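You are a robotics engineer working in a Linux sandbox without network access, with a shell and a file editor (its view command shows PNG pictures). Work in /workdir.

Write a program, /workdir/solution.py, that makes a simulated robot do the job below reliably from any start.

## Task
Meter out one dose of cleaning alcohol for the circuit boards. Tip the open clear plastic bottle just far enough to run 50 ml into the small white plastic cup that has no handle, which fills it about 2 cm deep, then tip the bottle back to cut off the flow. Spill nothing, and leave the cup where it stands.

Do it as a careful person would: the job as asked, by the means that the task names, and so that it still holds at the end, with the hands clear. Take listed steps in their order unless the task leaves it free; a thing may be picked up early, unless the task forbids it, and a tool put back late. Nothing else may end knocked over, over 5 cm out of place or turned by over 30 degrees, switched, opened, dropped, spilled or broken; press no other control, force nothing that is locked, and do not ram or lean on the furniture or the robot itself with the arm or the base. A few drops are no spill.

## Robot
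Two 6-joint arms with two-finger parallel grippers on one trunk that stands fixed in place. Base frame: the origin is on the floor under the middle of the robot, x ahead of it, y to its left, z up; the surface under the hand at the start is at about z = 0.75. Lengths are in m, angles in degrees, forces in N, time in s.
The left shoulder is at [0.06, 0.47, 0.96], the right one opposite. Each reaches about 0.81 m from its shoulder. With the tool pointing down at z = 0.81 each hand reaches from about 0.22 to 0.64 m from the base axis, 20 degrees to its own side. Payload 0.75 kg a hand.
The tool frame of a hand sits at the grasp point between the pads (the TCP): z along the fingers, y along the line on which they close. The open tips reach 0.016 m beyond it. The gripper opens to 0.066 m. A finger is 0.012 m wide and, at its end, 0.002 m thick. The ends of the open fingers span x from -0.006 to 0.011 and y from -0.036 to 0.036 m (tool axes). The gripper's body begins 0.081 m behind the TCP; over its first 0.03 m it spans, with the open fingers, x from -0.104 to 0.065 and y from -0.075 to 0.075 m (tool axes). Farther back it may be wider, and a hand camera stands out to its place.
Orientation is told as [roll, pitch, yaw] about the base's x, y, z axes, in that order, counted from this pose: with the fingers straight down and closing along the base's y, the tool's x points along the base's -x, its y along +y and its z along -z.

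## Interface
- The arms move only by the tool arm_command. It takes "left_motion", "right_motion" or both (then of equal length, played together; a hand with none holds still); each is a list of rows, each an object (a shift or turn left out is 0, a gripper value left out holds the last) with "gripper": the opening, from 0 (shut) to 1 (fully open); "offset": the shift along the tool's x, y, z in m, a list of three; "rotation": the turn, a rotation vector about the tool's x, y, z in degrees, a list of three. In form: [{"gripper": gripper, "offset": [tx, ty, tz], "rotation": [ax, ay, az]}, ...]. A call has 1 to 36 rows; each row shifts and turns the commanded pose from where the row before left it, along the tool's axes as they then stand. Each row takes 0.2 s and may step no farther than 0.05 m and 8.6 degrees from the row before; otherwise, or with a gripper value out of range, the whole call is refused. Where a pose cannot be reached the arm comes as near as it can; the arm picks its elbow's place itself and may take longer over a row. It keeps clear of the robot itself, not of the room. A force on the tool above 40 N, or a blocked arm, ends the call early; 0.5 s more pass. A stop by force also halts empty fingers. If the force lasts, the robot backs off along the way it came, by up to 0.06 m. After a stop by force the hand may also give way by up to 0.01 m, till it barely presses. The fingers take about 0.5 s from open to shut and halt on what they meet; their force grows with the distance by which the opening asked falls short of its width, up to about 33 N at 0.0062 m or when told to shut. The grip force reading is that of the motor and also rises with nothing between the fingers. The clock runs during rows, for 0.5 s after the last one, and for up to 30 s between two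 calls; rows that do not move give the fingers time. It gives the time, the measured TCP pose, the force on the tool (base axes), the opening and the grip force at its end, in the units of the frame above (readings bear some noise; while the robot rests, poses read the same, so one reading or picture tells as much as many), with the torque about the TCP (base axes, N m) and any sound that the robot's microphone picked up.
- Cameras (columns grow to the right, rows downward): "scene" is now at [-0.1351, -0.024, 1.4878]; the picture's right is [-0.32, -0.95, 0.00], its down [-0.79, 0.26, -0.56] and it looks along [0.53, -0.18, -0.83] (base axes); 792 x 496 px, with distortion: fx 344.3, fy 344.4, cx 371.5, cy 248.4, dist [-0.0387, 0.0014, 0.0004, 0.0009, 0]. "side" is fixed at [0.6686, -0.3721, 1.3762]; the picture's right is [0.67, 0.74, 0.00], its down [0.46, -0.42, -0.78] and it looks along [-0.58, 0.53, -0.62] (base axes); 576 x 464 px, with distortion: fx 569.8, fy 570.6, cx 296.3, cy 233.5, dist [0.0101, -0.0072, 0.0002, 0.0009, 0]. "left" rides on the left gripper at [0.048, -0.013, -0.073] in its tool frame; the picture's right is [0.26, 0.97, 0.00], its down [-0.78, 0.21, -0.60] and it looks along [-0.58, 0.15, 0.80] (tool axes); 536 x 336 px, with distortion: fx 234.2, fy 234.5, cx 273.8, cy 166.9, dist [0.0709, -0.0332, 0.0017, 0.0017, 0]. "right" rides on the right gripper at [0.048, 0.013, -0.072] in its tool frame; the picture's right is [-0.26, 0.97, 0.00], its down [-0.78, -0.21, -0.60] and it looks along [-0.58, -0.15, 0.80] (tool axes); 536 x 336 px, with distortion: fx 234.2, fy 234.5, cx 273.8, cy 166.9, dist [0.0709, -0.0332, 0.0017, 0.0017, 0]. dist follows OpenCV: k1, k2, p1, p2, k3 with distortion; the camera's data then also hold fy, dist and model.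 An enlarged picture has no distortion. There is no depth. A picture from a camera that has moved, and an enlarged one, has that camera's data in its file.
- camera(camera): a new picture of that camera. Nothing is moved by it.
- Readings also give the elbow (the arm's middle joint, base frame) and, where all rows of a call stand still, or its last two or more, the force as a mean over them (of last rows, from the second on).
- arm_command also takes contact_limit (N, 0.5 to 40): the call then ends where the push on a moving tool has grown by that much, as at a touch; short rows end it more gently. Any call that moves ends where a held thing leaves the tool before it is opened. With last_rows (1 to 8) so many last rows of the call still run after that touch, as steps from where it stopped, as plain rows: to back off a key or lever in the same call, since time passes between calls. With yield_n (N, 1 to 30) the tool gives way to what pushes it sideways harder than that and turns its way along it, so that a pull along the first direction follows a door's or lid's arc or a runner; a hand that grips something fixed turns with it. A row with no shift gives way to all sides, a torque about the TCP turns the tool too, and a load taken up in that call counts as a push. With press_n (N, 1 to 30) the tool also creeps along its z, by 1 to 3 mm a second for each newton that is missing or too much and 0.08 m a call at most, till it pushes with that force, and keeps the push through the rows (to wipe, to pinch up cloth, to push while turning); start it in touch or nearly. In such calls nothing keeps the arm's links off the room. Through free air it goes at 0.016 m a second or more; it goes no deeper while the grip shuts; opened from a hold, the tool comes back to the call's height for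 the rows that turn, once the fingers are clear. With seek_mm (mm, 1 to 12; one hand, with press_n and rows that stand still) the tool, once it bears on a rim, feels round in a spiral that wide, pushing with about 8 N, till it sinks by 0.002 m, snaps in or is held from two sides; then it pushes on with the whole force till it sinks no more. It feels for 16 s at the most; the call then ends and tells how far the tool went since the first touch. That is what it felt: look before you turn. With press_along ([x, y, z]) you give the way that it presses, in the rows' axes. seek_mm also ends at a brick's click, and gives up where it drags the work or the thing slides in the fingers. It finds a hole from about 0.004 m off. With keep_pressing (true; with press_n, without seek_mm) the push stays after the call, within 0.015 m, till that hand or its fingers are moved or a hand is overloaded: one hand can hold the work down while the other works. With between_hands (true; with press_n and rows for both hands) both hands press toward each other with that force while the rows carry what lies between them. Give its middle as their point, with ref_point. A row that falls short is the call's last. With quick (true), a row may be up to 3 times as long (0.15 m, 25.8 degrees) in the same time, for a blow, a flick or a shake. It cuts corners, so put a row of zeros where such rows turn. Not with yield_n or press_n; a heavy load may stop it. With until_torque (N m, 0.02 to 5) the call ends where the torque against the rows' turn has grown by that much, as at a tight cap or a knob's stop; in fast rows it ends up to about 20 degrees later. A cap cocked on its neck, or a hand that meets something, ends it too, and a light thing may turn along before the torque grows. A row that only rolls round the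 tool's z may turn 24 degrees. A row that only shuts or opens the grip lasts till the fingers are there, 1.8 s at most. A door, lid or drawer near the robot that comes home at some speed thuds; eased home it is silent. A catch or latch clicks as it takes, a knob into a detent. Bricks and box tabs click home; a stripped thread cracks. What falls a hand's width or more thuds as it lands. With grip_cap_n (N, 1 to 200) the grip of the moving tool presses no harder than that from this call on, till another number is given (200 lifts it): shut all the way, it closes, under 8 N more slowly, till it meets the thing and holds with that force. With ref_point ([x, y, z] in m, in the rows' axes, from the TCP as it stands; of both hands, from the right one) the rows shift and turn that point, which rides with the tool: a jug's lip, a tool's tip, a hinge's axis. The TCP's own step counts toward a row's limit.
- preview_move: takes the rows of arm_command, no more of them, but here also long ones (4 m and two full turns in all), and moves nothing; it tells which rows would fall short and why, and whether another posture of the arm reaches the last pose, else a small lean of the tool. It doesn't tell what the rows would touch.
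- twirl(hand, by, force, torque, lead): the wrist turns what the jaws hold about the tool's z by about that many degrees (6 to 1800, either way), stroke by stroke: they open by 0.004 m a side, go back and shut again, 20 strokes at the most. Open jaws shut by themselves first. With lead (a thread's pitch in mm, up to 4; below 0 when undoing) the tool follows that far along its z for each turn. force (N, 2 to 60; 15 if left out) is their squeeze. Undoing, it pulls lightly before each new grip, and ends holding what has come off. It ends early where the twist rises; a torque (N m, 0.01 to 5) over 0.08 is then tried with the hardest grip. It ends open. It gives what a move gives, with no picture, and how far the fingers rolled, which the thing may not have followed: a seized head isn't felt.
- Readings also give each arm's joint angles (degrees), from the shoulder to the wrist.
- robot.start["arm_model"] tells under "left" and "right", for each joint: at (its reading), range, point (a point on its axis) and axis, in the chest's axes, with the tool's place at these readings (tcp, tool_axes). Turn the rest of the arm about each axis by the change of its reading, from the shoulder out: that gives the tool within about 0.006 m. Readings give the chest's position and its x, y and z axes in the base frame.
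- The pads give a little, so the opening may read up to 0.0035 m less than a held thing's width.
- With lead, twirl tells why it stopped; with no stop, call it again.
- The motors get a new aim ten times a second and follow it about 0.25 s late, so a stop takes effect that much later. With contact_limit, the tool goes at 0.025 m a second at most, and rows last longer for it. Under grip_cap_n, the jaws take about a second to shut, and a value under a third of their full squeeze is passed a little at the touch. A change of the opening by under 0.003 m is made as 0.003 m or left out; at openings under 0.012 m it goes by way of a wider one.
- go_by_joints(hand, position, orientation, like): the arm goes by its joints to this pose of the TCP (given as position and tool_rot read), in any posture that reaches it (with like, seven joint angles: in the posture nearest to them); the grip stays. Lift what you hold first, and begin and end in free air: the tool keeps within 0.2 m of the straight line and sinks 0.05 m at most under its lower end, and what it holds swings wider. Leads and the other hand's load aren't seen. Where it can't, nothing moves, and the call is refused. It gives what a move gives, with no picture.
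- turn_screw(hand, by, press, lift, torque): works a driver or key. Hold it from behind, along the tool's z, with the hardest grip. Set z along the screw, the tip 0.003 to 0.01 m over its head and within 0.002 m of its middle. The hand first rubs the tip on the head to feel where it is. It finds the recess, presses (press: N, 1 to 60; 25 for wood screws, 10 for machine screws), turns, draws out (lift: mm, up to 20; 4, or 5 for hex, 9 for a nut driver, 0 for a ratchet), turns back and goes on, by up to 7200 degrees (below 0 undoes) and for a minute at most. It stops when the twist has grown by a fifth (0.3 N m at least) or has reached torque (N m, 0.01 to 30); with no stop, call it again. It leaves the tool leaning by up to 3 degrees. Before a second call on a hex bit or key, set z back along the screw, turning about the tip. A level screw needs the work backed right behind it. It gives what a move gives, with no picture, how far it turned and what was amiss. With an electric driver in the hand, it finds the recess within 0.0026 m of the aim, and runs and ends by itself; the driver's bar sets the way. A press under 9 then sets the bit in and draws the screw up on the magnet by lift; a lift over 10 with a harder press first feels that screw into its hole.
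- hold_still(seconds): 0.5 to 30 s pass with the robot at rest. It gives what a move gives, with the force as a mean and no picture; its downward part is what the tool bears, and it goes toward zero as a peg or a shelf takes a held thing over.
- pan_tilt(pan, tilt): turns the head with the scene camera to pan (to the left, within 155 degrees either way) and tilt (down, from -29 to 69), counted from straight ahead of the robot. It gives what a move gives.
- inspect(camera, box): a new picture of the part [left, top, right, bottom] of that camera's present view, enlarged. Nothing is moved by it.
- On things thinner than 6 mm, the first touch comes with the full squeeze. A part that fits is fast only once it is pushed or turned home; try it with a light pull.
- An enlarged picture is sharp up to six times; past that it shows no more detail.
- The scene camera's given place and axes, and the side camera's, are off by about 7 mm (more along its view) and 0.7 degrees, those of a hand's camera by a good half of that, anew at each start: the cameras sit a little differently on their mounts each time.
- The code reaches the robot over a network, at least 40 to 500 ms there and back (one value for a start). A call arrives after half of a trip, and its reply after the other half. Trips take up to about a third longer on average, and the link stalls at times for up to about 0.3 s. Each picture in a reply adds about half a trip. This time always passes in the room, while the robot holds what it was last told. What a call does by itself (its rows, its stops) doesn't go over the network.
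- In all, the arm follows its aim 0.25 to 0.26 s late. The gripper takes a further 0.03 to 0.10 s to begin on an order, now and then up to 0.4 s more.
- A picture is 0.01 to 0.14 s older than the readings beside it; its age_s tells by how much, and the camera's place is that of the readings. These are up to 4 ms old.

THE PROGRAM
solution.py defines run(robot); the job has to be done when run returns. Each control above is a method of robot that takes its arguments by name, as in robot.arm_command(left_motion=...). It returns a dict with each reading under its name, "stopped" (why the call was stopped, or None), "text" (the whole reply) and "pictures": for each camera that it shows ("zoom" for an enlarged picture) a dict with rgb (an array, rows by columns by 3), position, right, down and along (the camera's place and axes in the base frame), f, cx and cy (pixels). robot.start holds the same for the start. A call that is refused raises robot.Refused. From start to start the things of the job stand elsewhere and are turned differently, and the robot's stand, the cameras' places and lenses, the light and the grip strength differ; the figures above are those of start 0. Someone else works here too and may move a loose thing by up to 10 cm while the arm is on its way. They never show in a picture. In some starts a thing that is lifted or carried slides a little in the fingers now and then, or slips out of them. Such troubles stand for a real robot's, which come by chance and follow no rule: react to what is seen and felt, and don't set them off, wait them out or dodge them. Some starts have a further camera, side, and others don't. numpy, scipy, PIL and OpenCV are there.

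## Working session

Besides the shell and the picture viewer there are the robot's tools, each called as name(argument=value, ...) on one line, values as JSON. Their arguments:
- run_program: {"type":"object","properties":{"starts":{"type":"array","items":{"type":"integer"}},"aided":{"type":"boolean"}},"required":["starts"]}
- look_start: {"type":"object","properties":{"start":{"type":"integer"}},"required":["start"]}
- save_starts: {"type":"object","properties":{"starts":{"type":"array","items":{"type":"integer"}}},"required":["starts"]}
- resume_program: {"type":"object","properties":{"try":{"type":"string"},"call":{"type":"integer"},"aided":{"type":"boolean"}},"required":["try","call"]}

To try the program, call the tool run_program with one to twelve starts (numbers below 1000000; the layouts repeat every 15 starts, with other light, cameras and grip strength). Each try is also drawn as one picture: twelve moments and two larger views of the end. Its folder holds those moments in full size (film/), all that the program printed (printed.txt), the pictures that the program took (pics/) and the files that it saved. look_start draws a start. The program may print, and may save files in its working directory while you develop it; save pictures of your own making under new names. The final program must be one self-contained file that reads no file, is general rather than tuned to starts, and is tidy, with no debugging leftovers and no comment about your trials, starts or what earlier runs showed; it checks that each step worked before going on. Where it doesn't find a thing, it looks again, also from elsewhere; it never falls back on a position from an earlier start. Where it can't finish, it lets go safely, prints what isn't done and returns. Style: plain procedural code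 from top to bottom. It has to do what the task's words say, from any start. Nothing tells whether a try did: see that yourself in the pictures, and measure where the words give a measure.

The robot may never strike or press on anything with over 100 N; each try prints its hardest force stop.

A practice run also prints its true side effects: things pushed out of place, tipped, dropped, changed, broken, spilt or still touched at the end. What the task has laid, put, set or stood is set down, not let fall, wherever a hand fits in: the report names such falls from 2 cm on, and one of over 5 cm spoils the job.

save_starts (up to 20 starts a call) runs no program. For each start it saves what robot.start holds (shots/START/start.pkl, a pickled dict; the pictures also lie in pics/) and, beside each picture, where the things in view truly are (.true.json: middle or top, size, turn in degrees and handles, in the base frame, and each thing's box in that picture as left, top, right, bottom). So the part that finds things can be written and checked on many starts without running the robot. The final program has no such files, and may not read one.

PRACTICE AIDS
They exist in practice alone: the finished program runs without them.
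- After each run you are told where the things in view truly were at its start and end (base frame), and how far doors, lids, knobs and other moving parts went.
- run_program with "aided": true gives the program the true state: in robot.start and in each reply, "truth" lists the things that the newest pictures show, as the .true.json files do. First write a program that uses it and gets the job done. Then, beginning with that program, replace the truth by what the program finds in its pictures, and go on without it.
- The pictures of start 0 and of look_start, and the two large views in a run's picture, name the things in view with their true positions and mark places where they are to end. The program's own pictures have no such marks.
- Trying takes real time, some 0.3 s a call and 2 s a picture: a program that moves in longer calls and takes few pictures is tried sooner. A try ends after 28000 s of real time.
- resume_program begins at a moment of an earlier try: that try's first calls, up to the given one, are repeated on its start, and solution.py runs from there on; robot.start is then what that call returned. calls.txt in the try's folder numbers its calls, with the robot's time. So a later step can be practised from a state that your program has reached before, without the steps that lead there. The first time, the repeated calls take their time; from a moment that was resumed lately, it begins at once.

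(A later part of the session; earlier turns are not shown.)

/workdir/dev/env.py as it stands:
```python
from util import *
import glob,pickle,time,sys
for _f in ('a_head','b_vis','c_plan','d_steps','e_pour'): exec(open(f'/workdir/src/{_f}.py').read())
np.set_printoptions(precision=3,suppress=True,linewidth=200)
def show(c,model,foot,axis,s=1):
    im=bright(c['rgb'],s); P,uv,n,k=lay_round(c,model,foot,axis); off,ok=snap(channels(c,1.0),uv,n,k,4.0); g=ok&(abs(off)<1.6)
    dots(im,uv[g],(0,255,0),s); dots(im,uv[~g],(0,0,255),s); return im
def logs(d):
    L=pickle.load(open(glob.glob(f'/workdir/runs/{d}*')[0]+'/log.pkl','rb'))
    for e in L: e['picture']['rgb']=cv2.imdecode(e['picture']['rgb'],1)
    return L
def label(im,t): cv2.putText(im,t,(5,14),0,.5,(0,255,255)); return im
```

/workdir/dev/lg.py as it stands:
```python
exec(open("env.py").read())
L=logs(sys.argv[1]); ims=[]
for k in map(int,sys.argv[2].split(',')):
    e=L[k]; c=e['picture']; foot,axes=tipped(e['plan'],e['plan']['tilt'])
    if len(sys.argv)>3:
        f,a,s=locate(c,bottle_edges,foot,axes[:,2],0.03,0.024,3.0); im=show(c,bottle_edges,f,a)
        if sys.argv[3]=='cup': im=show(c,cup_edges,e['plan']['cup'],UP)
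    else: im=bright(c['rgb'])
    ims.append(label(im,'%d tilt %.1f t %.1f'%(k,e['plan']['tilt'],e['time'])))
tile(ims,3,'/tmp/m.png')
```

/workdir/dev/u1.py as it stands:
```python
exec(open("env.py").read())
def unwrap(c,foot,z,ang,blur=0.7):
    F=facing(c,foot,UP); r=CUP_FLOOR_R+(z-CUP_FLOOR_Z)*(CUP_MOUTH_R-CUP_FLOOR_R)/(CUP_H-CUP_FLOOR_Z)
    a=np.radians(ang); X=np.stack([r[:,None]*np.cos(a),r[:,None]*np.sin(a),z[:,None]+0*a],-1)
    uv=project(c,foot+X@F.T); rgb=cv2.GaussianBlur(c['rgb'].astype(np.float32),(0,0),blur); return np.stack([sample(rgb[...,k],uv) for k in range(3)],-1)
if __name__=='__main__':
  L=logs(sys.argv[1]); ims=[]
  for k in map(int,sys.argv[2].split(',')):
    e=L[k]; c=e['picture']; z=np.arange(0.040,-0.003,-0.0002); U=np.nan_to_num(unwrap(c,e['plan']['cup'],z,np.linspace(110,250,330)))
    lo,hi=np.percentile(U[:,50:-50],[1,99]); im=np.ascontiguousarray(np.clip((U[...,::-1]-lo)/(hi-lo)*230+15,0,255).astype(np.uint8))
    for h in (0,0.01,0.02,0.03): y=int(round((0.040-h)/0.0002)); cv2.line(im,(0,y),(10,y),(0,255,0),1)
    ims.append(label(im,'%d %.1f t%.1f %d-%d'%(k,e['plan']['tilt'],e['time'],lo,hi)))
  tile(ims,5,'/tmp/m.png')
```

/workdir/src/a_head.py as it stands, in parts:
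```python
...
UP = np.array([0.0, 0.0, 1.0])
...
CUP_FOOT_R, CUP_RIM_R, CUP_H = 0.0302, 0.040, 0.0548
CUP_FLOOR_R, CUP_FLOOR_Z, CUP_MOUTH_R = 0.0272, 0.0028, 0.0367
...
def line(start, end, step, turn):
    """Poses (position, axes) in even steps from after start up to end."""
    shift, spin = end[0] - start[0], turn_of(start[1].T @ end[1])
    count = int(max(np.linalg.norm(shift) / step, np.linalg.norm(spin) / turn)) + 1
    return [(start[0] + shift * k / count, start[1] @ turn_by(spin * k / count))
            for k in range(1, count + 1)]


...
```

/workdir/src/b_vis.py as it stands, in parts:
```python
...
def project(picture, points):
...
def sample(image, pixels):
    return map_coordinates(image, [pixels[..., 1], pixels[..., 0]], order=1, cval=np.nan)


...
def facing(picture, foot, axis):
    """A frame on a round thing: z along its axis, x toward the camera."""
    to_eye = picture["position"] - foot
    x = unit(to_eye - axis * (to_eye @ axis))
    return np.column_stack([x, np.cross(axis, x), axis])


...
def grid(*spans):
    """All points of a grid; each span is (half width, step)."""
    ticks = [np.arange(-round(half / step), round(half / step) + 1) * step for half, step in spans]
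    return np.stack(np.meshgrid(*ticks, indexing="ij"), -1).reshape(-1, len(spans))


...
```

```bash
cd /workdir/runs; cat 011_start0/log.txt | cut -c1-220 | tail -60; ls 011_start0 011_start0/film
```

```text
  3.4 lens left [-0.4  0.6  2. ]
  7.3 lens right [ 2.4  1.6 -1.6]
  9.0 on_table scene bottle_edges [ 413.9 -102.5  750. ] 0.71
  9.0 on_table scene cup_edges [364.8  77.8 750. ] 0.94
  9.0 found [ 413.9 -102.5  750. ] [364.8  77.8 750. ]
  9.0 plan {'hand': 'left', 'azimuth': -90, 'toward': -45, 'twist': 30}
 18.4 on_table scene cup_edges [364.9  77.9 750. ] 0.94
 18.4 bottle tool [-29.5 -13.1 197.6] ang [ -0.5 -33.5   1. ] 0.79 sag [0.5 3.9 1.5] gap 0.0661 F [-14.3, 15.3, -2.3] ([0.4, -0.102, 0.819], 0)
 21.4 bottle tool [  9.1 -16.2  95.6] ang [ 0.7 -0.6 -1.5] 0.80 sag [ 2.8 -2.5  7.8] gap 0.0661 F [3.7, -4.3, 4.2] ([0.4, -0.102, 0.819], 0)
 22.5 bottle tool [ 2.8 -4.3 92.9] ang [ 0.1  0.9 -0.2] 0.76 sag [ 6.2 -1.7  6.3] gap 0.0661 F [3.9, -2.8, 3.1] ([0.4, -0.102, 0.819], 0)
 24.5 bottle tool [-1.4  7.1 64. ] ang [-0.4 -0.2  0.9] 0.91 sag [0.9 0.5 2.2] gap 0.0661 F [-11.4, 12.9, 5.4] ([0.4, -0.102, 0.819], 0)
 25.7 bottle tool [ 3.   2.  62.9] ang [-0.1 -0.   0.2] 0.82 sag [-0.8  0.2  1.1] gap 0.0661 F [-10.4, 12.6, 7.1] ([0.4, -0.102, 0.819], 0)
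 27.3 bottle tool [ 5.3 -1.2 40.1] ang [ 0.1 -0.2 -0.2] 0.85 sag [1.2 0.5 3.4] gap 0.0661 F [-11.3, 14.8, 6.5] ([0.4, -0.102, 0.819], 0)
 28.8 bottle tool [ 2.6  0.6 20.2] ang [ 0.  0. -0.] 0.82 sag [0.9 1.8 2.6] gap 0.0661 F [-11.1, 16.2, 7.9] ([0.4, -0.102, 0.819], 0)
 30.2 bottle tool [4.4 0.3 3.3] ang [-0.2  0.1  0.4] 0.77 sag [1.4 0.8 3.1] gap 0.0661 F [-12.0, 16.8, 7.2] ([0.4, -0.102, 0.819], 0)
 31.6 grip z 58.4 [-0.4  1.2  0.8] [-0.1  0.1  0.1] 0.73 gap 0.0538 33.1 ([0.401, -0.103, 0.819], 0)
 34.5 grip z 58.4 [-0.4  1.2  0.8] [-0.1  0.1  0.3] 0.80 gap 0.0538 32.9 ([0.398, -0.101, 0.9], 2)
 38.2 grip z 58.4 [-0.4  1.1  0.9] [-0.1 -0.   0.3] 0.74 gap 0.0535 32.4 ([0.304, 0.151, 0.918], 1)
 42.5 watch turn [ 0.5 -3.3  0. ] off [-19.5  -6.9  -3.2] 0.90
 46.4 lip 0 tilt 40.0 (array([-10.9, -17.1,  -7.1]), array([-0.4,  1.1,  0.3])) 0.66 fix [0. 0. 0.] [0. 0. 0.] 39 ('ERR', array([ 1.3,  3.6, -0.3]), '38.9')
 48.1 lip 1 tilt 40.0 (array([-5.1, -3.7, -1.3]), array([ 0.3,  0.5, -0.2])) 0.64 fix [-15.8  -3.5  -5.7] [0.4 0.8 0.2] 40 ('ERR', array([ 0.7,  3.2, -0.6]), '39.5')
 51.2 lip 2 tilt 58.0 (array([ 2.8, -1.4, -0.1]), array([ 0.8, -0.6, -1.3])) 0.63 fix [-20.7  -2.7  -6.8] [0.9 1.  0.1] 58 ('ERR', array([-0.3,  3.6, -1.1]), '58.6')
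 53.6 lip 3 tilt 62.0 (array([-1. ,  1.9, -1.1]), array([-0. ,  0.4,  0. ])) 0.65 fix [-19.9  -5.1  -6.8] [ 1.   0.2 -1. ] 62 ('ERR', array([ 0.4,  2.4, -0.5]), '61.6')
 55.2 lip 4 tilt 66.0 (array([-1.3,  3.1, -0.7]), array([-0. , -0. ,  0.1])) 0.71 fix [-19.9  -5.1  -6.8] [ 1.   0.2 -1. ] 66 ('ERR', array([ 0.6,  2.6, -0.1]), '66.0')
 56.8 lip 5 tilt 70.0 (array([-0.7,  3.5, -0.8]), array([-0.2,  0. ,  0.6])) 0.69 fix [-19.9  -5.1  -6.8] [ 1.   0.2 -1. ] 70 ('ERR', array([ 0.4,  3. , -1. ]), '70.0')
 58.1 lip 6 tilt 73.0 (array([-1.6,  4. , -1.3]), array([-0.2,  0.3,  0.7])) 0.63 fix [-19.9  -5.1  -6.8] [ 1.   0.2 -1. ] 73 ('ERR', array([ 0.8,  2.6, -0.8]), '72.7')
 59.5 lip 7 tilt 76.0 (array([-0.3,  3.8, -0.6]), array([-0.2, -0.1,  0.7])) 0.65 fix [-19.1  -3.1  -7.5] [ 1.   0.2 -1. ] 76 ('ERR', array([ 0.5,  2.8, -0. ]), '76.1')
 60.7 lip 8 tilt 78.0 (array([-1.1,  3.6, -0.5]), array([-0.2,  0.1,  0.7])) 0.70 fix [-19.1  -3.1  -7.5] [ 1.   0.2 -1. ] 78 ('ERR', array([ 0.4,  2.2, -0.4]), '77.9')
 61.8 lip 9 tilt 80.0 (array([-2.1,  5. , -2.6]), array([-0.3,  1.2,  1.9])) 0.65 fix [-19.1  -3.1  -7.5] [ 1.   0.2 -1. ] 80 ('ERR', array([ 1.4,  2.3, -0.3]), '78.8')
 62.8 lip 10 tilt 81.0 (array([-0.6,  4.1, -1.5]), array([-0.3,  0.9,  2. ])) 0.64 fix [-18.1  -0.6  -8.8] [ 1.   0.2 -1. ] 81 ('ERR', array([ 1.4,  2. , -0.8]), '80.1')
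 63.8 lip 11 tilt 82.0 (array([-1.5,  4.2, -2.1]), array([-0.5,  2.4,  3.3])) 0.59 fix [-16.8   1.1  -9.5] [ 1.   0.2 -1. ] 82 ('ERR', array([ 2.4,  2.1, -0.8]), '79.6')
 64.8 lip 12 tilt 83.0 (array([ 0.6, -1.3,  1.9]), array([-0.1,  0.1,  1.2])) 0.69 fix [-15.9   3.1 -10.5] [ 1.   0.2 -1. ] 83 ('ERR', array([ 0.9,  2.8, -0.8]), '82.9')
 65.8 lip 13 tilt 84.0 (array([ 1.3, -2.1,  3. ]), array([-0.1, -0. ,  0.9])) 0.62 fix [-15.9   3.1 -10.5] [ 1.   0.2 -1. ] 84 ('ERR', array([ 0.3,  3.2, -1.5]), '84.0')
 66.7 lip 14 tilt 85.0 (array([ 1.4, -2. ,  3.1]), array([-0.1, -0.3,  1. ])) 0.65 fix [-15.9   3.1 -10.5] [ 1.   0.2 -1. ] 85 ('ERR', array([ 0.3,  3.2, -0.9]), '85.3')
 67.7 lip 15 tilt 86.0 (array([ 1.4, -2.1,  1.9]), array([-0.1,  0. ,  1.2])) 0.68 fix [-15.9   3.1 -10.5] [ 1.   0.2 -1. ] 86 ('ERR', array([ 0.4,  3.6, -0.9]), '86.0')
 68.7 lip 16 tilt 87.0 (array([-0.7,  1. ,  0.4]), array([-0.2,  2.5,  3.6])) 0.53 fix [-15.9   3.1 -10.5] [ 1.   0.2 -1. ] 87 ('ERR', array([ 1.7,  2.7, -1.3]), '84.5')
 69.7 lip 17 tilt 88.0 (array([ 0.6, -2.7,  3. ]), array([-0. , -0.5,  0.7])) 0.68 fix [-15.9   3.1 -10.5] [ 1.   0.2 -1. ] 88 ('ERR', array([ 0.8,  2.9, -0.9]), '88.5')
 70.7 lip 18 tilt 89.0 (array([-0.4, -1. ,  0.5]), array([-0. ,  1.3,  2.1])) 0.59 fix [-16.6   2.   -9. ] [ 1.   0.2 -1. ] 89 ('ERR', array([ 1. ,  3.6, -1.5]), '87.7')
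 71.7 lip 19 tilt 90.0 (array([ 0.7, -1.4,  1.7]), array([-0. , -0.3,  1. ])) 0.66 fix [-16.6   2.   -9. ] [ 1.   0.2 -1. ] 90 ('ERR', array([ 0.3,  2.6, -0.6]), '90.3')
 72.6 lip 20 tilt 91.0 (array([ 0. , -1.8,  1.2]), array([ 0. , -0.1,  0.9])) 0.64 fix [-16.6   2.   -9. ] [ 1.   0.2 -1. ] 91 ('ERR', array([-0.2,  2.9, -1.1]), '91.1')
 73.6 lip 21 tilt 92.0 (array([ 0.7, -1.5,  2.1]), array([ 0. , -0.6,  1. ])) 0.62 fix [-16.6   2.   -9. ] [ 1.   0.2 -1. ] 92 ('ERR', array([ 0.3,  3.3, -1.1]), '92.6')
 74.6 lip 22 tilt 93.0 (array([ 0.8, -1.4,  1.6]), array([0.1, 0.9, 1.8])) 0.55 fix [-16.6   2.   -9. ] [ 1.   0.2 -1. ] 93 ('ERR', array([ 0.7,  3.5, -2.3]), '92.1')
 75.6 lip 23 tilt 94.0 (array([ 1.2, -1.2,  2.2]), array([ 0.1, -0.3,  1.2])) 0.56 fix [-16.6   2.   -9. ] [ 1.   0.2 -1. ] 94 ('ERR', array([ 0.2,  3.4, -1.2]), '94.3')
 76.5 lip 24 tilt 95.0 (array([ 0.6, -1.3,  1.6]), array([0.1, 0.1, 1.2])) 0.54 fix [-16.6   2.   -9. ] [ 1.   0.2 -1. ] 95 ('ERR', array([ 0.3,  2.7, -1. ]), '94.9')
 77.5 lip 25 tilt 96.0 (array([ 1.2, -0.4,  1.4]), array([0.2, 0.8, 2.1])) 0.56 fix [-16.6   2.   -9. ] [ 1.   0.2 -1. ] 96 ('ERR', array([ 0.5,  3.7, -2.4]), '95.2')
 78.5 lip 26 tilt 97.0 (array([ 0.5, -0.5,  1.3]), array([0.3, 1.8, 2.7])) 0.52 fix [-16.6   2.   -9. ] [ 1.   0.2 -1. ] 97 ('ERR', array([ 0.5,  3.8, -3.3]), '95.2')
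 78.5 lip 27 tilt 97.0 (array([-0.1, -0.1,  0.7]), array([0.4, 2.3, 3.3])) 0.55 fix [-16.6   2.   -9. ] [ 1.   0.2 -1. ] 97 ('ERR', array([ 0.3,  4.7, -3.4]), '94.6')
 78.5 lip 28 tilt 97.0 (array([-0.1,  0. ,  0.5]), array([0.4, 2. , 3.1])) 0.55 fix [-16.6   2.   -9. ] [ 1.   0.2 -1. ] 97 ('ERR', array([ 0.4,  4.4, -2.7]), '95.0')
 78.5 lip 29 tilt 97.0 (array([ 0.2, -0.3,  0.9]), array([0.3, 1.4, 2.5])) 0.48 fix [-16.6   2.   -9. ] [ 1.   0.2 -1. ] 97 ('ERR', array([ 0.3,  4.1, -2.5]), '95.6')
 80.7 lip 30 tilt 80.0 (array([-0.5,  1.8, -2.9]), array([-0.7,  1.1,  3.8])) 0.59 fix [-16.6   2.    3. ] [ 1.   0.2 -1. ] 82 ('ERR', array([ 2.8,  2.3, -0.7]), '78.9')
 80.7 lip 31 tilt 80.0 (array([ 0.6, -0.1, -0.7]), array([-0.4, -0.4,  2.5])) 0.57 fix [-16.6   2.    3. ] [ 1.   0.2 -1. ] 82 ('ERR', array([ 1.5,  2.5, -1.1]), '80.5')
 95.0 grip z 62.1 [ 0.4  0.9 -0.7] [ 0.  -4.3 -0. ] 0.83 gap 0.0529 30.5 ([0.398, -0.099, 0.914], 5)
101.7 put [-0.9 -1.9  1.1] [-2.7 -1.6  6.8]
011_start0:
calls.txt
film
film.png
log.pkl
log.txt
pics
printed.txt
solution.py

011_start0/film:
00_0s.png
01_9s.png
02_18s.png
03_25s.png
04_38s.png
05_52s.png
06_58s.png
07_69s.png
08_81s.png
09_95s.png
10_100s.png
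11_110s.png
```

```bash
cd /workdir/dev; python3 u1.py 011_start0 9,13,14,15,16,17,18,19,20,21,22,23,24,25,26,27,29,30,31,32; cp /tmp/m.png /tmp/m0.png; python3 lg.py 011_start0 14,17,20,23,27,32; cp /tmp/m.png /tmp/m1.png
```

```text
(no output)
```

View /tmp/m0.png

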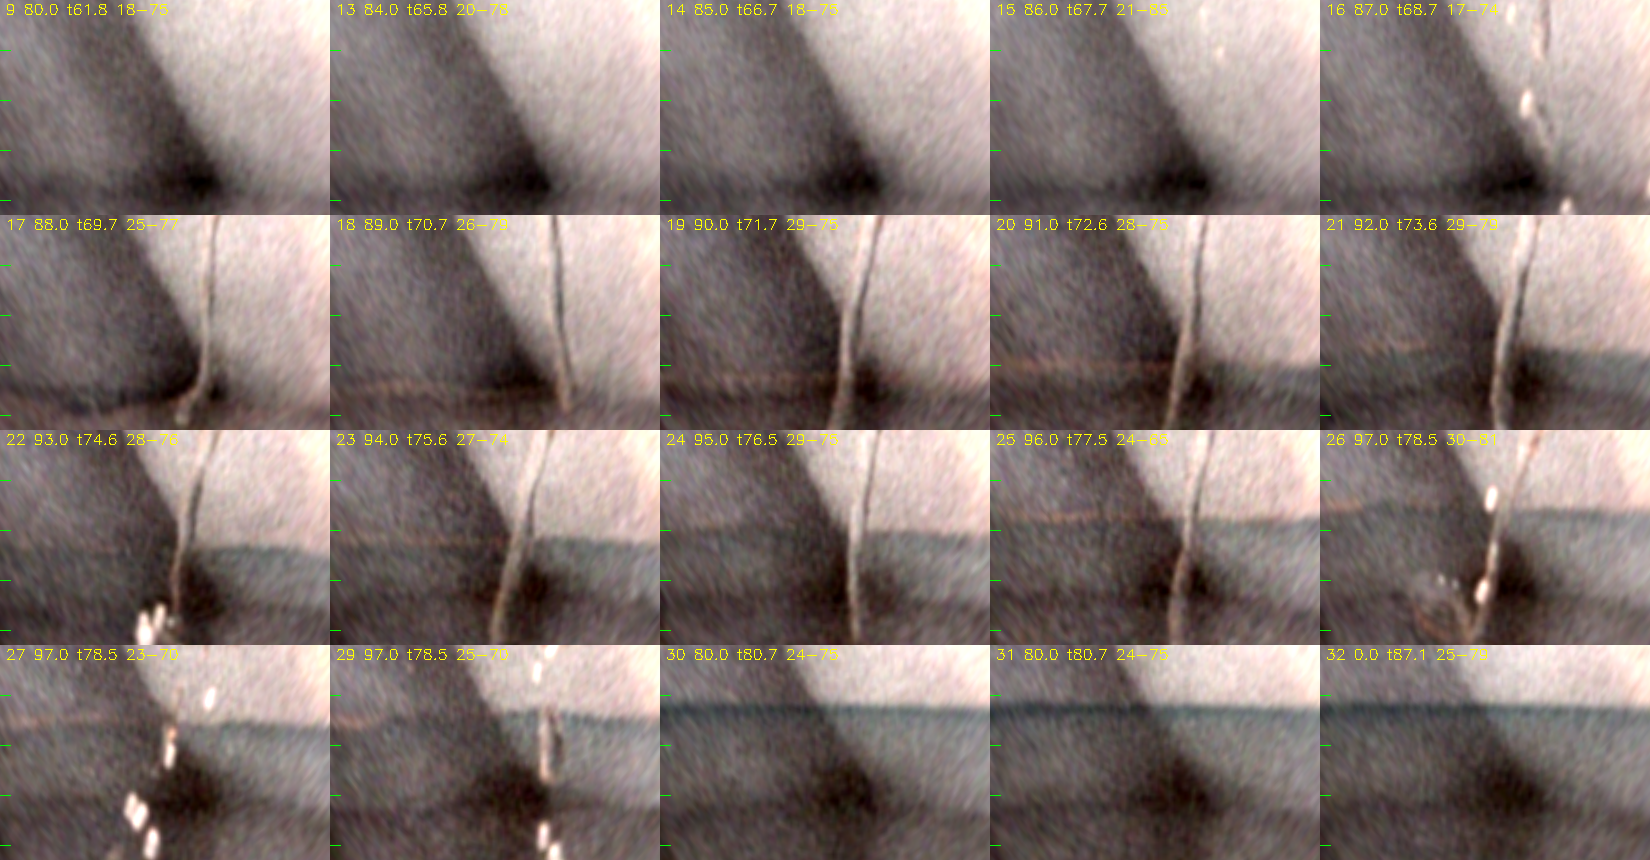

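View /tmp/m1.png

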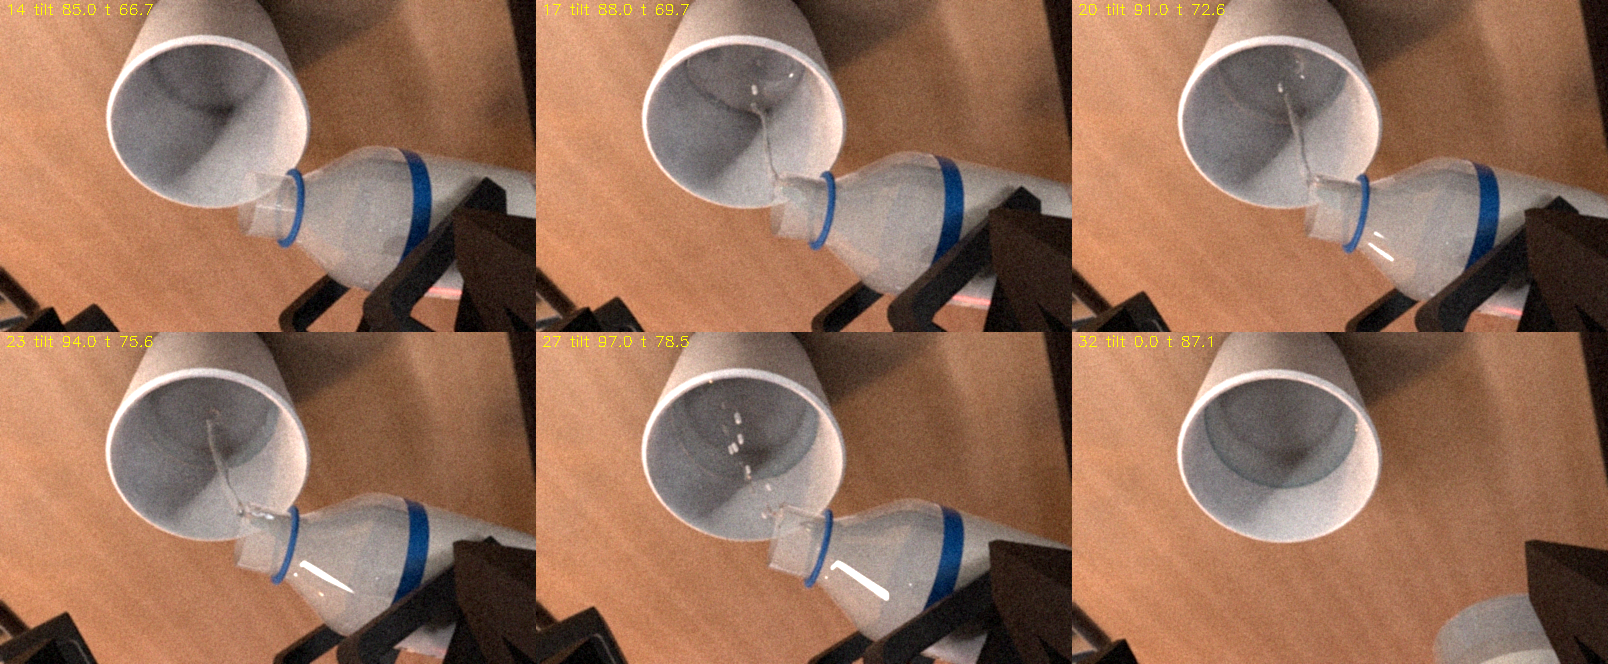

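```bash
cd /workdir/dev; grep lip ../runs/011_start3/log.txt | cut -c1-30 | tail -32 | tr '\n' ' '; echo; grep lip ../runs/011_start6/log.txt | cut -c1-30 | tail -32 | tr '\n' ' '; python3 - <<'E'
exec(open("env.py").read())
for r in ('011_start3','011_start6','010_start5'): print(r,len(logs(r)))
E
```

```text
144.2 lip 0 tilt 40.0 (array([ 146.6 lip 1 tilt 40.0 (array([ 149.9 lip 2 tilt 58.0 (array([ 152.6 lip 3 tilt 62.0 (array([ 154.3 lip 4 tilt 66.0 (array([ 156.0 lip 5 tilt 70.0 (array([ 157.6 lip 6 tilt 73.0 (array([ 159.1 lip 7 tilt 76.0 (array([ 160.4 lip 8 tilt 78.0 (array([ 161.7 lip 9 tilt 80.0 (array([ 162.9 lip 10 tilt 81.0 (array( 164.1 lip 11 tilt 82.0 (array( 165.2 lip 12 tilt 83.0 (array( 166.4 lip 13 tilt 84.0 (array( 167.5 lip 14 tilt 85.0 (array( 168.6 lip 15 tilt 86.0 (array( 169.8 lip 16 tilt 87.0 (array( 170.9 lip 17 tilt 88.0 (array( 172.2 lip 18 tilt 89.0 (array( 173.3 lip 19 tilt 90.0 (array( 174.4 lip 20 tilt 91.0 (array( 175.8 lip 21 tilt 92.0 (array( 176.9 lip 22 tilt 93.0 (array( 178.0 lip 23 tilt 94.0 (array( 179.2 lip 24 tilt 95.0 (array( 180.3 lip 25 tilt 96.0 (array( 181.5 lip 26 tilt 97.0 (array( 181.5 lip 27 tilt 97.0 None 0. 181.5 lip 28 tilt 97.0 None 0. 181.5 lip 29 tilt 97.0 None 0. 184.1 lip 30 tilt 80.0 (array( 184.1 lip 31 tilt 80.0 (array( 
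 51.3 lip 0 tilt 40.0 (array([  54.8 lip 1 tilt 58.0 (array([  56.1 lip 2 tilt 58.0 (array([  58.6 lip 3 tilt 62.0 (array([  60.4 lip 4 tilt 66.0 (array([  62.1 lip 5 tilt 70.0 (array([  63.6 lip 6 tilt 73.0 (array([  65.1 lip 7 tilt 76.0 (array([  66.4 lip 8 tilt 78.0 (array([  67.7 lip 9 tilt 80.0 (array([  68.9 lip 10 tilt 81.0 (array(  70.0 lip 11 tilt 82.0 (array(  71.1 lip 12 tilt 83.0 (array(  72.2 lip 13 tilt 84.0 (array(  73.3 lip 14 tilt 85.0 (array(  74.5 lip 15 tilt 86.0 (array(  75.6 lip 16 tilt 87.0 (array(  76.7 lip 17 tilt 88.0 (array(  77.9 lip 18 tilt 89.0 (array(  79.0 lip 19 tilt 90.0 (array(  80.2 lip 20 tilt 91.0 (array(  81.3 lip 21 tilt 92.0 (array(  82.5 lip 22 tilt 93.0 (array(  83.7 lip 23 tilt 94.0 (array(  84.9 lip 24 tilt 95.0 (array(  86.0 lip 25 tilt 96.0 (array(  87.1 lip 26 tilt 97.0 (array(  87.1 lip 27 tilt 97.0 (array(  87.1 lip 28 tilt 97.0 (array(  87.1 lip 29 tilt 97.0 (array(  89.6 lip 30 tilt 80.0 (array(  89.6 lip 31 tilt 80.0 (array( 011_start3 33
011_start6 33
010_start5 32
```

```bash
cd /workdir/dev; python3 u1.py 011_start3 9,13,14,15,16,17,18,19,20,21,22,23,24,25,26,27,29,30,31,32; cp /tmp/m.png /tmp/m0.png; python3 u1.py 011_start6 9,13,14,15,16,17,18,19,20,21,22,23,24,25,26,27,29,30,31,32; cp /tmp/m.png /tmp/m1.png
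```

```text
(no output)
```

View /tmp/m0.png

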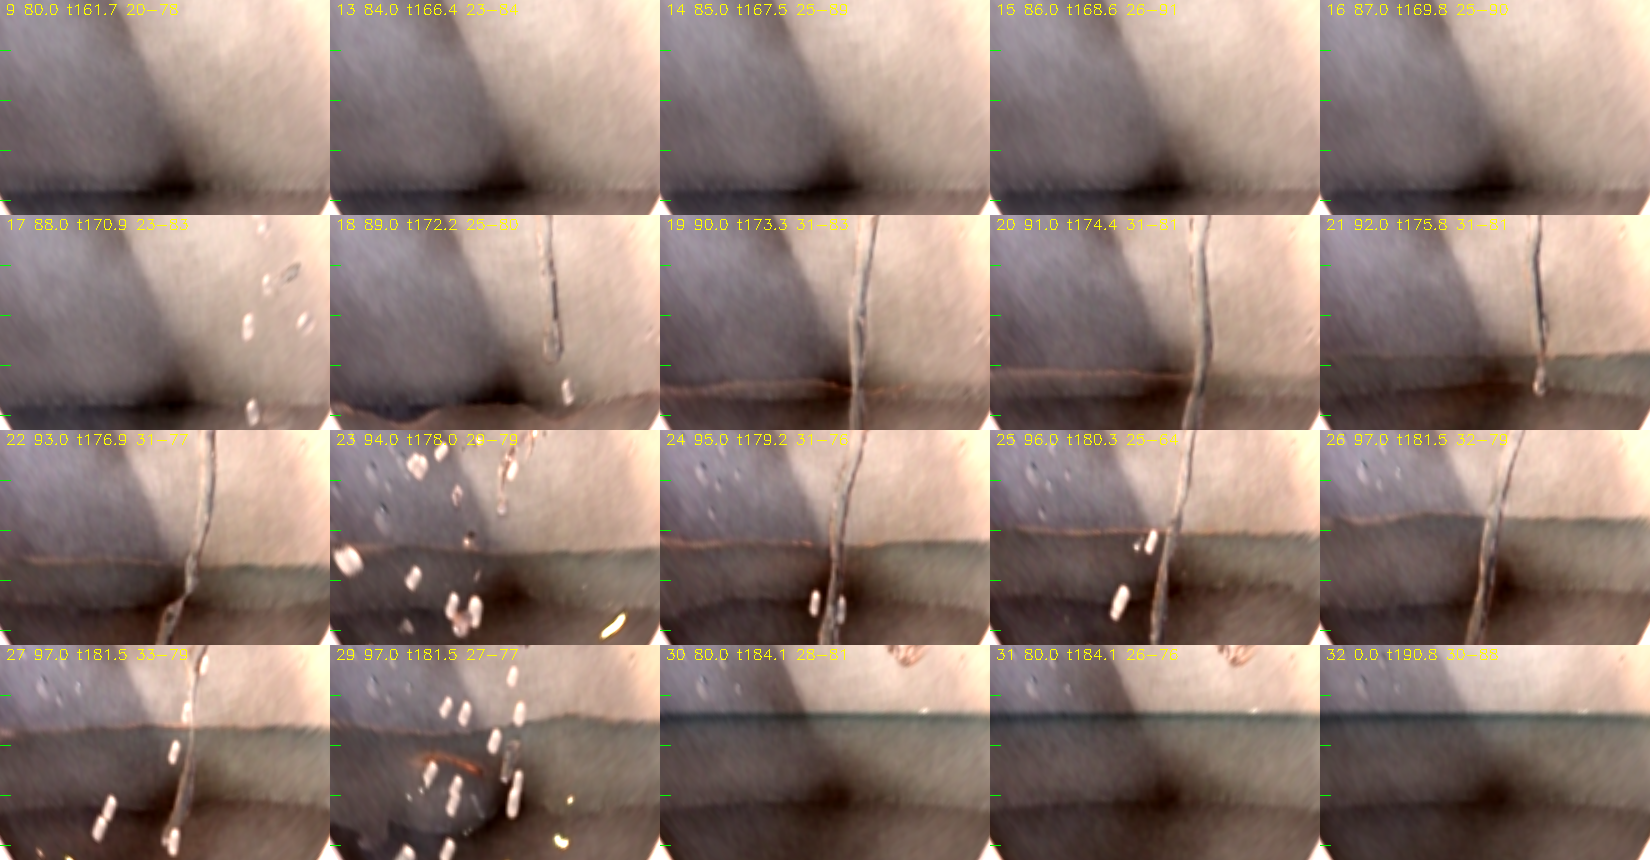

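View /tmp/m1.png

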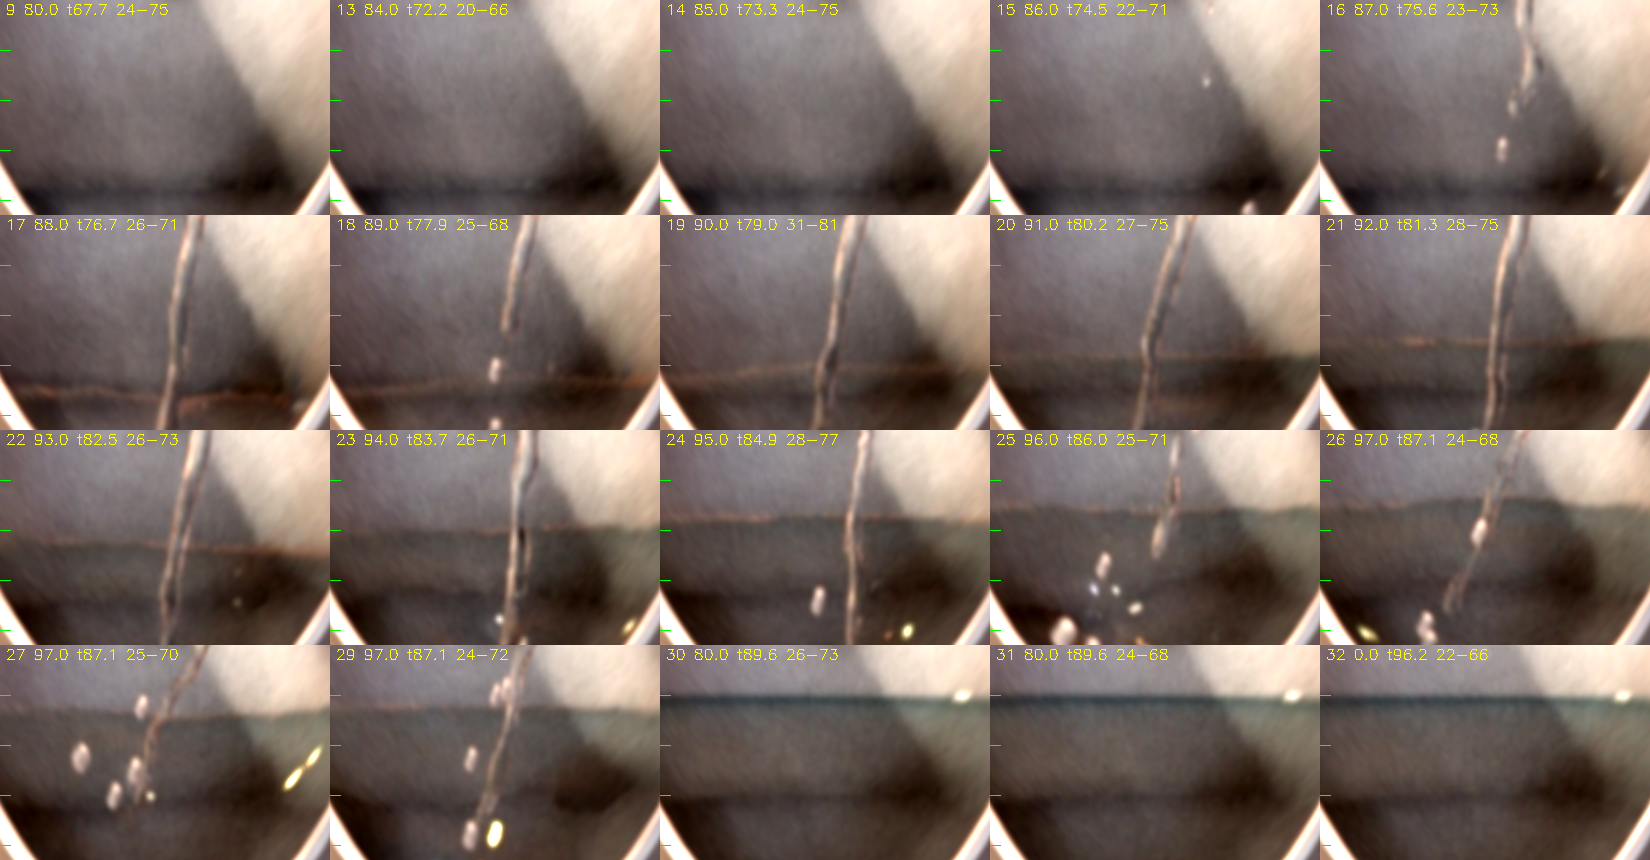

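```bash
cd /workdir/dev; cat > lv1.py <<'E'
exec(open("env.py").read())
import matplotlib; matplotlib.use('Agg'); import matplotlib.pyplot as plt
Z=np.arange(0.0,0.040,0.00025); A=np.arange(125,235.1,0.5)
def wall(c,foot):
    F=facing(c,foot,UP); r=CUP_FLOOR_R+(Z-CUP_FLOOR_Z)*(CUP_MOUTH_R-CUP_FLOOR_R)/(CUP_H-CUP_FLOOR_Z)
    a=np.radians(A); X=np.stack([r[:,None]*np.cos(a),r[:,None]*np.sin(a),Z[:,None]+0*a],-1)
    uv=project(c,foot+X@F.T); rgb=cv2.GaussianBlur(c['rgb'].astype(np.float32),(0,0),0.7); return np.log(np.stack([sample(rgb[...,k],uv) for k in range(3)],-1)+6)
fig,ax=plt.subplots(4,3,figsize=(18,13))
for i,r in enumerate(('011_start0','011_start3','011_start6','010_start5')):
    L=logs(r); ref=np.mean([wall(L[k]['picture'],L[k]['plan']['cup']) for k in (7,8,9)],0)
    for k in (13,19,21,23,25,28,30):
        D=wall(L[k]['picture'],L[k]['plan']['cup'])-ref
        for j,f in enumerate((D.mean(2),D[...,0]-D[...,1],D[...,2]-D[...,1])):
            p=np.median(f,1); ax[i,j].plot(Z*1000,p-p[-30:].mean(),label=str(k)); ax[i,j].grid(True); ax[i,j].set_title(r+' '+['L','R-G','B-G'][j])
ax[0,0].legend(); plt.tight_layout(); plt.savefig('/tmp/m.png',dpi=85)
E
python3 lv1.py
```

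```text
Traceback (most recent call last):
  File "/workdir/dev/lv1.py", line 2, in <module>
    import matplotlib; matplotlib.use('Agg'); import matplotlib.pyplot as plt
    ^^^^^^^^^^^^^^^^^
ModuleNotFoundError: No module named 'matplotlib'
```

View /tmp/m.png

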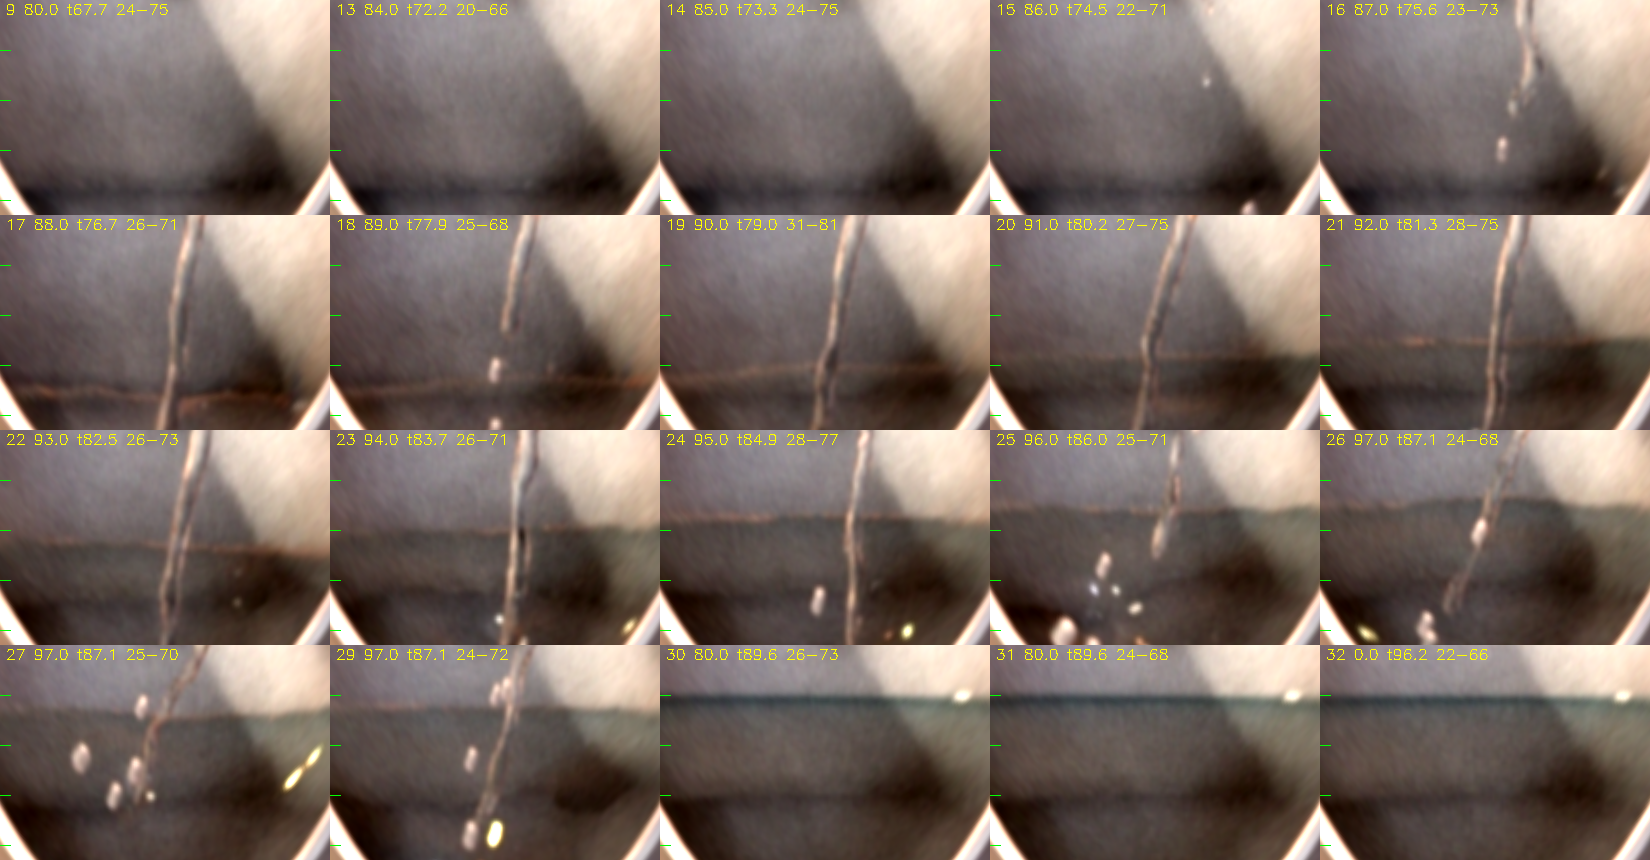

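```bash
cd /workdir/dev; cat >> env.py <<'E'
COL=[(200,80,0),(0,140,255),(0,160,0),(0,0,220),(180,0,180),(60,90,140),(0,0,0),(160,160,0),(120,120,120)]
def plot(curves,xr,yr,title='',W=520,H=260,xs=5,ys=0.1):
    im=np.full((H,W,3),255,np.uint8); X=lambda x:((np.asarray(x)-xr[0])/(xr[1]-xr[0])*W); Y=lambda y:((yr[1]-np.asarray(y))/(yr[1]-yr[0])*H)
    for x in np.arange(np.ceil(xr[0]/xs)*xs,xr[1],xs): cv2.line(im,(int(X(x)),0),(int(X(x)),H),(225,225,225)); cv2.putText(im,'%g'%x,(int(X(x)),H-3),0,.35,(0,0,0))
    for y in np.arange(np.ceil(yr[0]/ys)*ys,yr[1],ys): cv2.line(im,(0,int(Y(y))),(W,int(Y(y))),(225,225,225)); cv2.putText(im,'%g'%round(y,3),(0,int(Y(y))),0,.35,(0,0,0))
    for i,(x,y) in enumerate(curves): cv2.polylines(im,[np.nan_to_num(np.c_[X(x),Y(y)]).clip(-999,2999).astype(np.int32)],False,COL[i%len(COL)],1,cv2.LINE_AA)
    cv2.putText(im,title,(40,14),0,.5,(0,0,0)); cv2.rectangle(im,(0,0),(W-1,H-1),(0,0,0)); return im
E
cat > lv1.py <<'E'
exec(open("env.py").read())
Z=np.arange(0.0,0.040,0.00025); A=np.arange(125,235.1,0.5)
def wall(c,foot):
    F=facing(c,foot,UP); r=CUP_FLOOR_R+(Z-CUP_FLOOR_Z)*(CUP_MOUTH_R-CUP_FLOOR_R)/(CUP_H-CUP_FLOOR_Z)
    a=np.radians(A); X=np.stack([r[:,None]*np.cos(a),r[:,None]*np.sin(a),Z[:,None]+0*a],-1)
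    uv=project(c,foot+X@F.T); rgb=cv2.GaussianBlur(c['rgb'].astype(np.float32),(0,0),0.7); return np.log(np.stack([sample(rgb[...,k],uv) for k in range(3)],-1)+6)
ims=[]
for i,r in enumerate(('011_start0','011_start3','011_start6','010_start5')):
    L=logs(r); ref=np.mean([wall(L[k]['picture'],L[k]['plan']['cup']) for k in (7,8,9)],0)
    Ds=[wall(L[k]['picture'],L[k]['plan']['cup'])-ref for k in (13,19,21,23,25,28,30)]
    for j,f in enumerate((lambda D:D.mean(2),lambda D:D[...,0]-D[...,1],lambda D:D[...,2]-D[...,1])):
        ps=[np.median(f(D),1) for D in Ds]
        ims.append(plot([(Z*1000,p-p[-30:].mean()) for p in ps],(0,40),(-.45,.2) if j==0 else (-.15,.15),r+' '+['L','R-G','B-G'][j],ys=.1 if j==0 else .05))
cv2.imwrite('/tmp/m.png',np.vstack([np.hstack(ims[k:k+3]) for k in range(0,12,3)]))
E
python3 lv1.py
```

```text
(no output)
```

View /tmp/m.png

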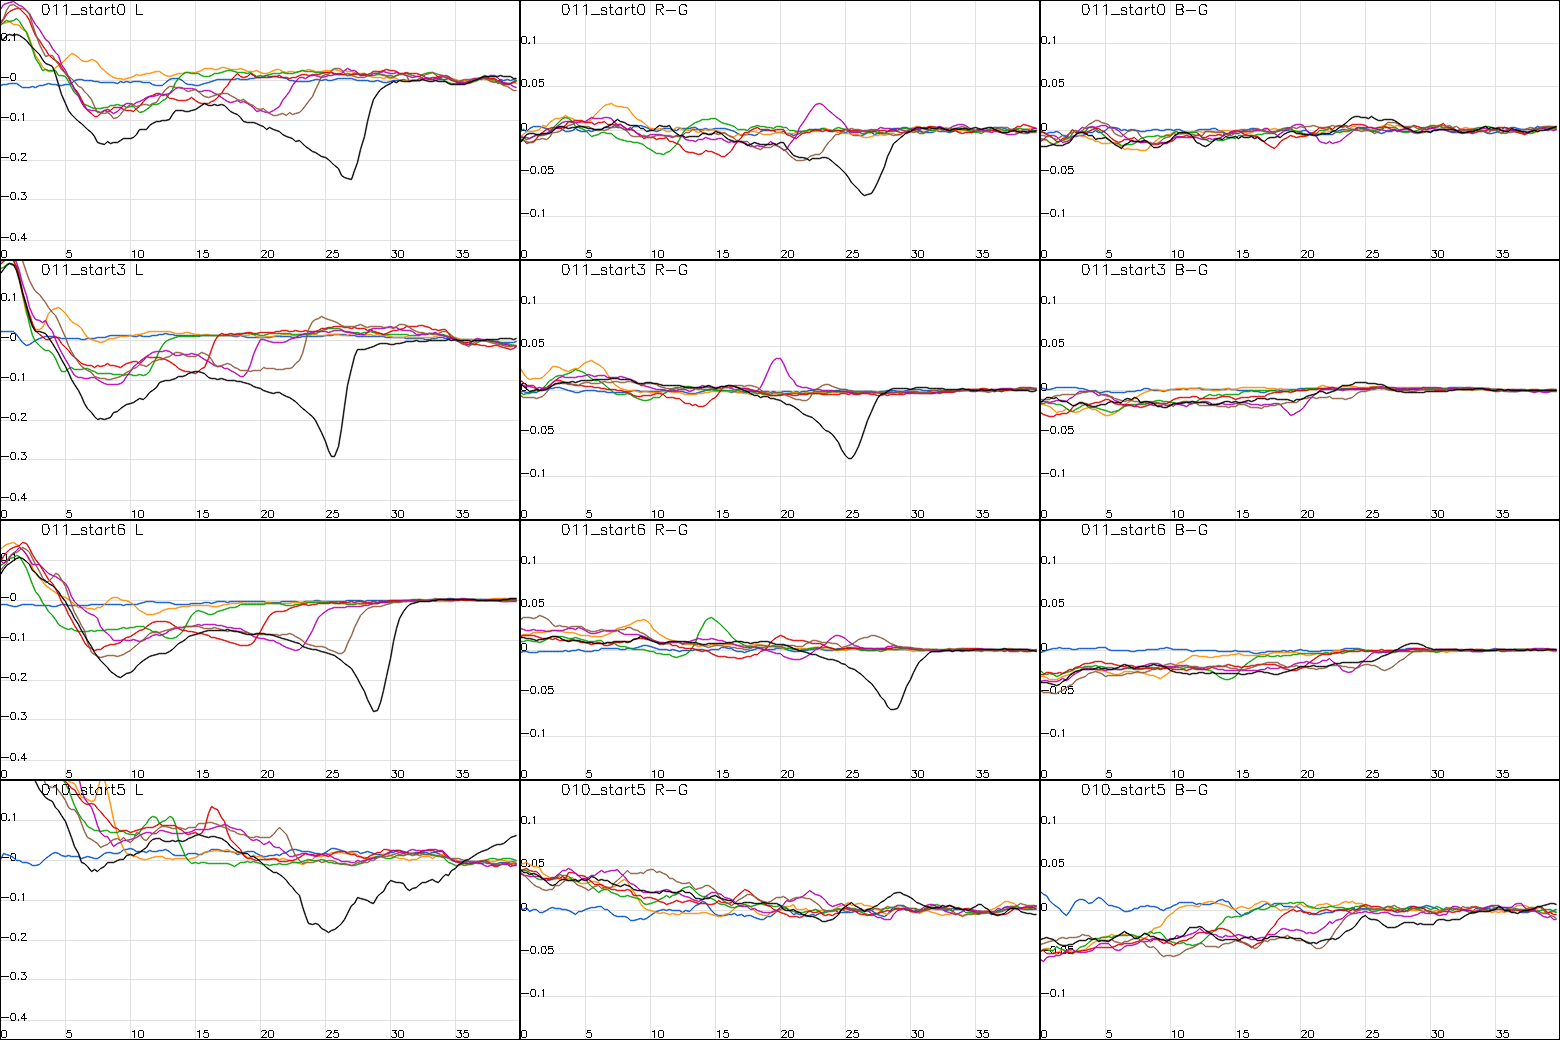

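```bash
cd /workdir/dev; cat > lv2.py <<'E'
exec(open("env.py").read())
from scipy.ndimage import maximum_filter1d, gaussian_filter
DZ=0.00025
Z=np.arange(0.0,0.040,DZ); A=np.arange(125,235,0.5)
def wall(c,foot):
    F=facing(c,foot,UP); r=CUP_FLOOR_R+(Z-CUP_FLOOR_Z)*(CUP_MOUTH_R-CUP_FLOOR_R)/(CUP_H-CUP_FLOOR_Z)
    a=np.radians(A); X=np.stack([r[:,None]*np.cos(a),r[:,None]*np.sin(a),Z[:,None]+0*a],-1)
    uv=project(c,foot+X@F.T); rgb=cv2.GaussianBlur(c['rgb'].astype(np.float32),(0,0),0.7); return np.log(np.stack([sample(rgb[...,k],uv) for k in range(3)],-1)+6)
def energy(D,nb=11,s=0.0006):
    D=np.stack([D.mean(2),1.5*(D[...,0]-D[...,2])],-1)
    B=np.median(D.reshape(len(Z),nb,-1,2),2)
    G=np.linalg.norm(gaussian_filter1d(B,s/DZ,axis=0,order=1,mode='nearest'),axis=2)*s/DZ*2.5
    G=maximum_filter1d(G,5,axis=0)
    S=np.sort(G,1)
    return S[:,2:-3].mean(1)
if __name__=='__main__':
  ims=[]
  for i,r in enumerate(('011_start0','011_start3','011_start6','010_start5')):
    L=logs(r); ref=np.mean([wall(L[k]['picture'],L[k]['plan']['cup']) for k in (7,8,9)],0)
    for ks in ((10,11,12,13,14,15),(17,18,19,20,21,22),(23,24,25,26,28,30,31)):
        ims.append(plot([(Z*1000,energy(wall(L[k]['picture'],L[k]['plan']['cup'])-ref)) for k in ks],(0,40),(0,.25),r+str(ks),ys=.05))
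  cv2.imwrite('/tmp/m.png',np.vstack([np.hstack(ims[k:k+3]) for k in range(0,12,3)]))
E
python3 lv2.py
```

```text
(no output)
```

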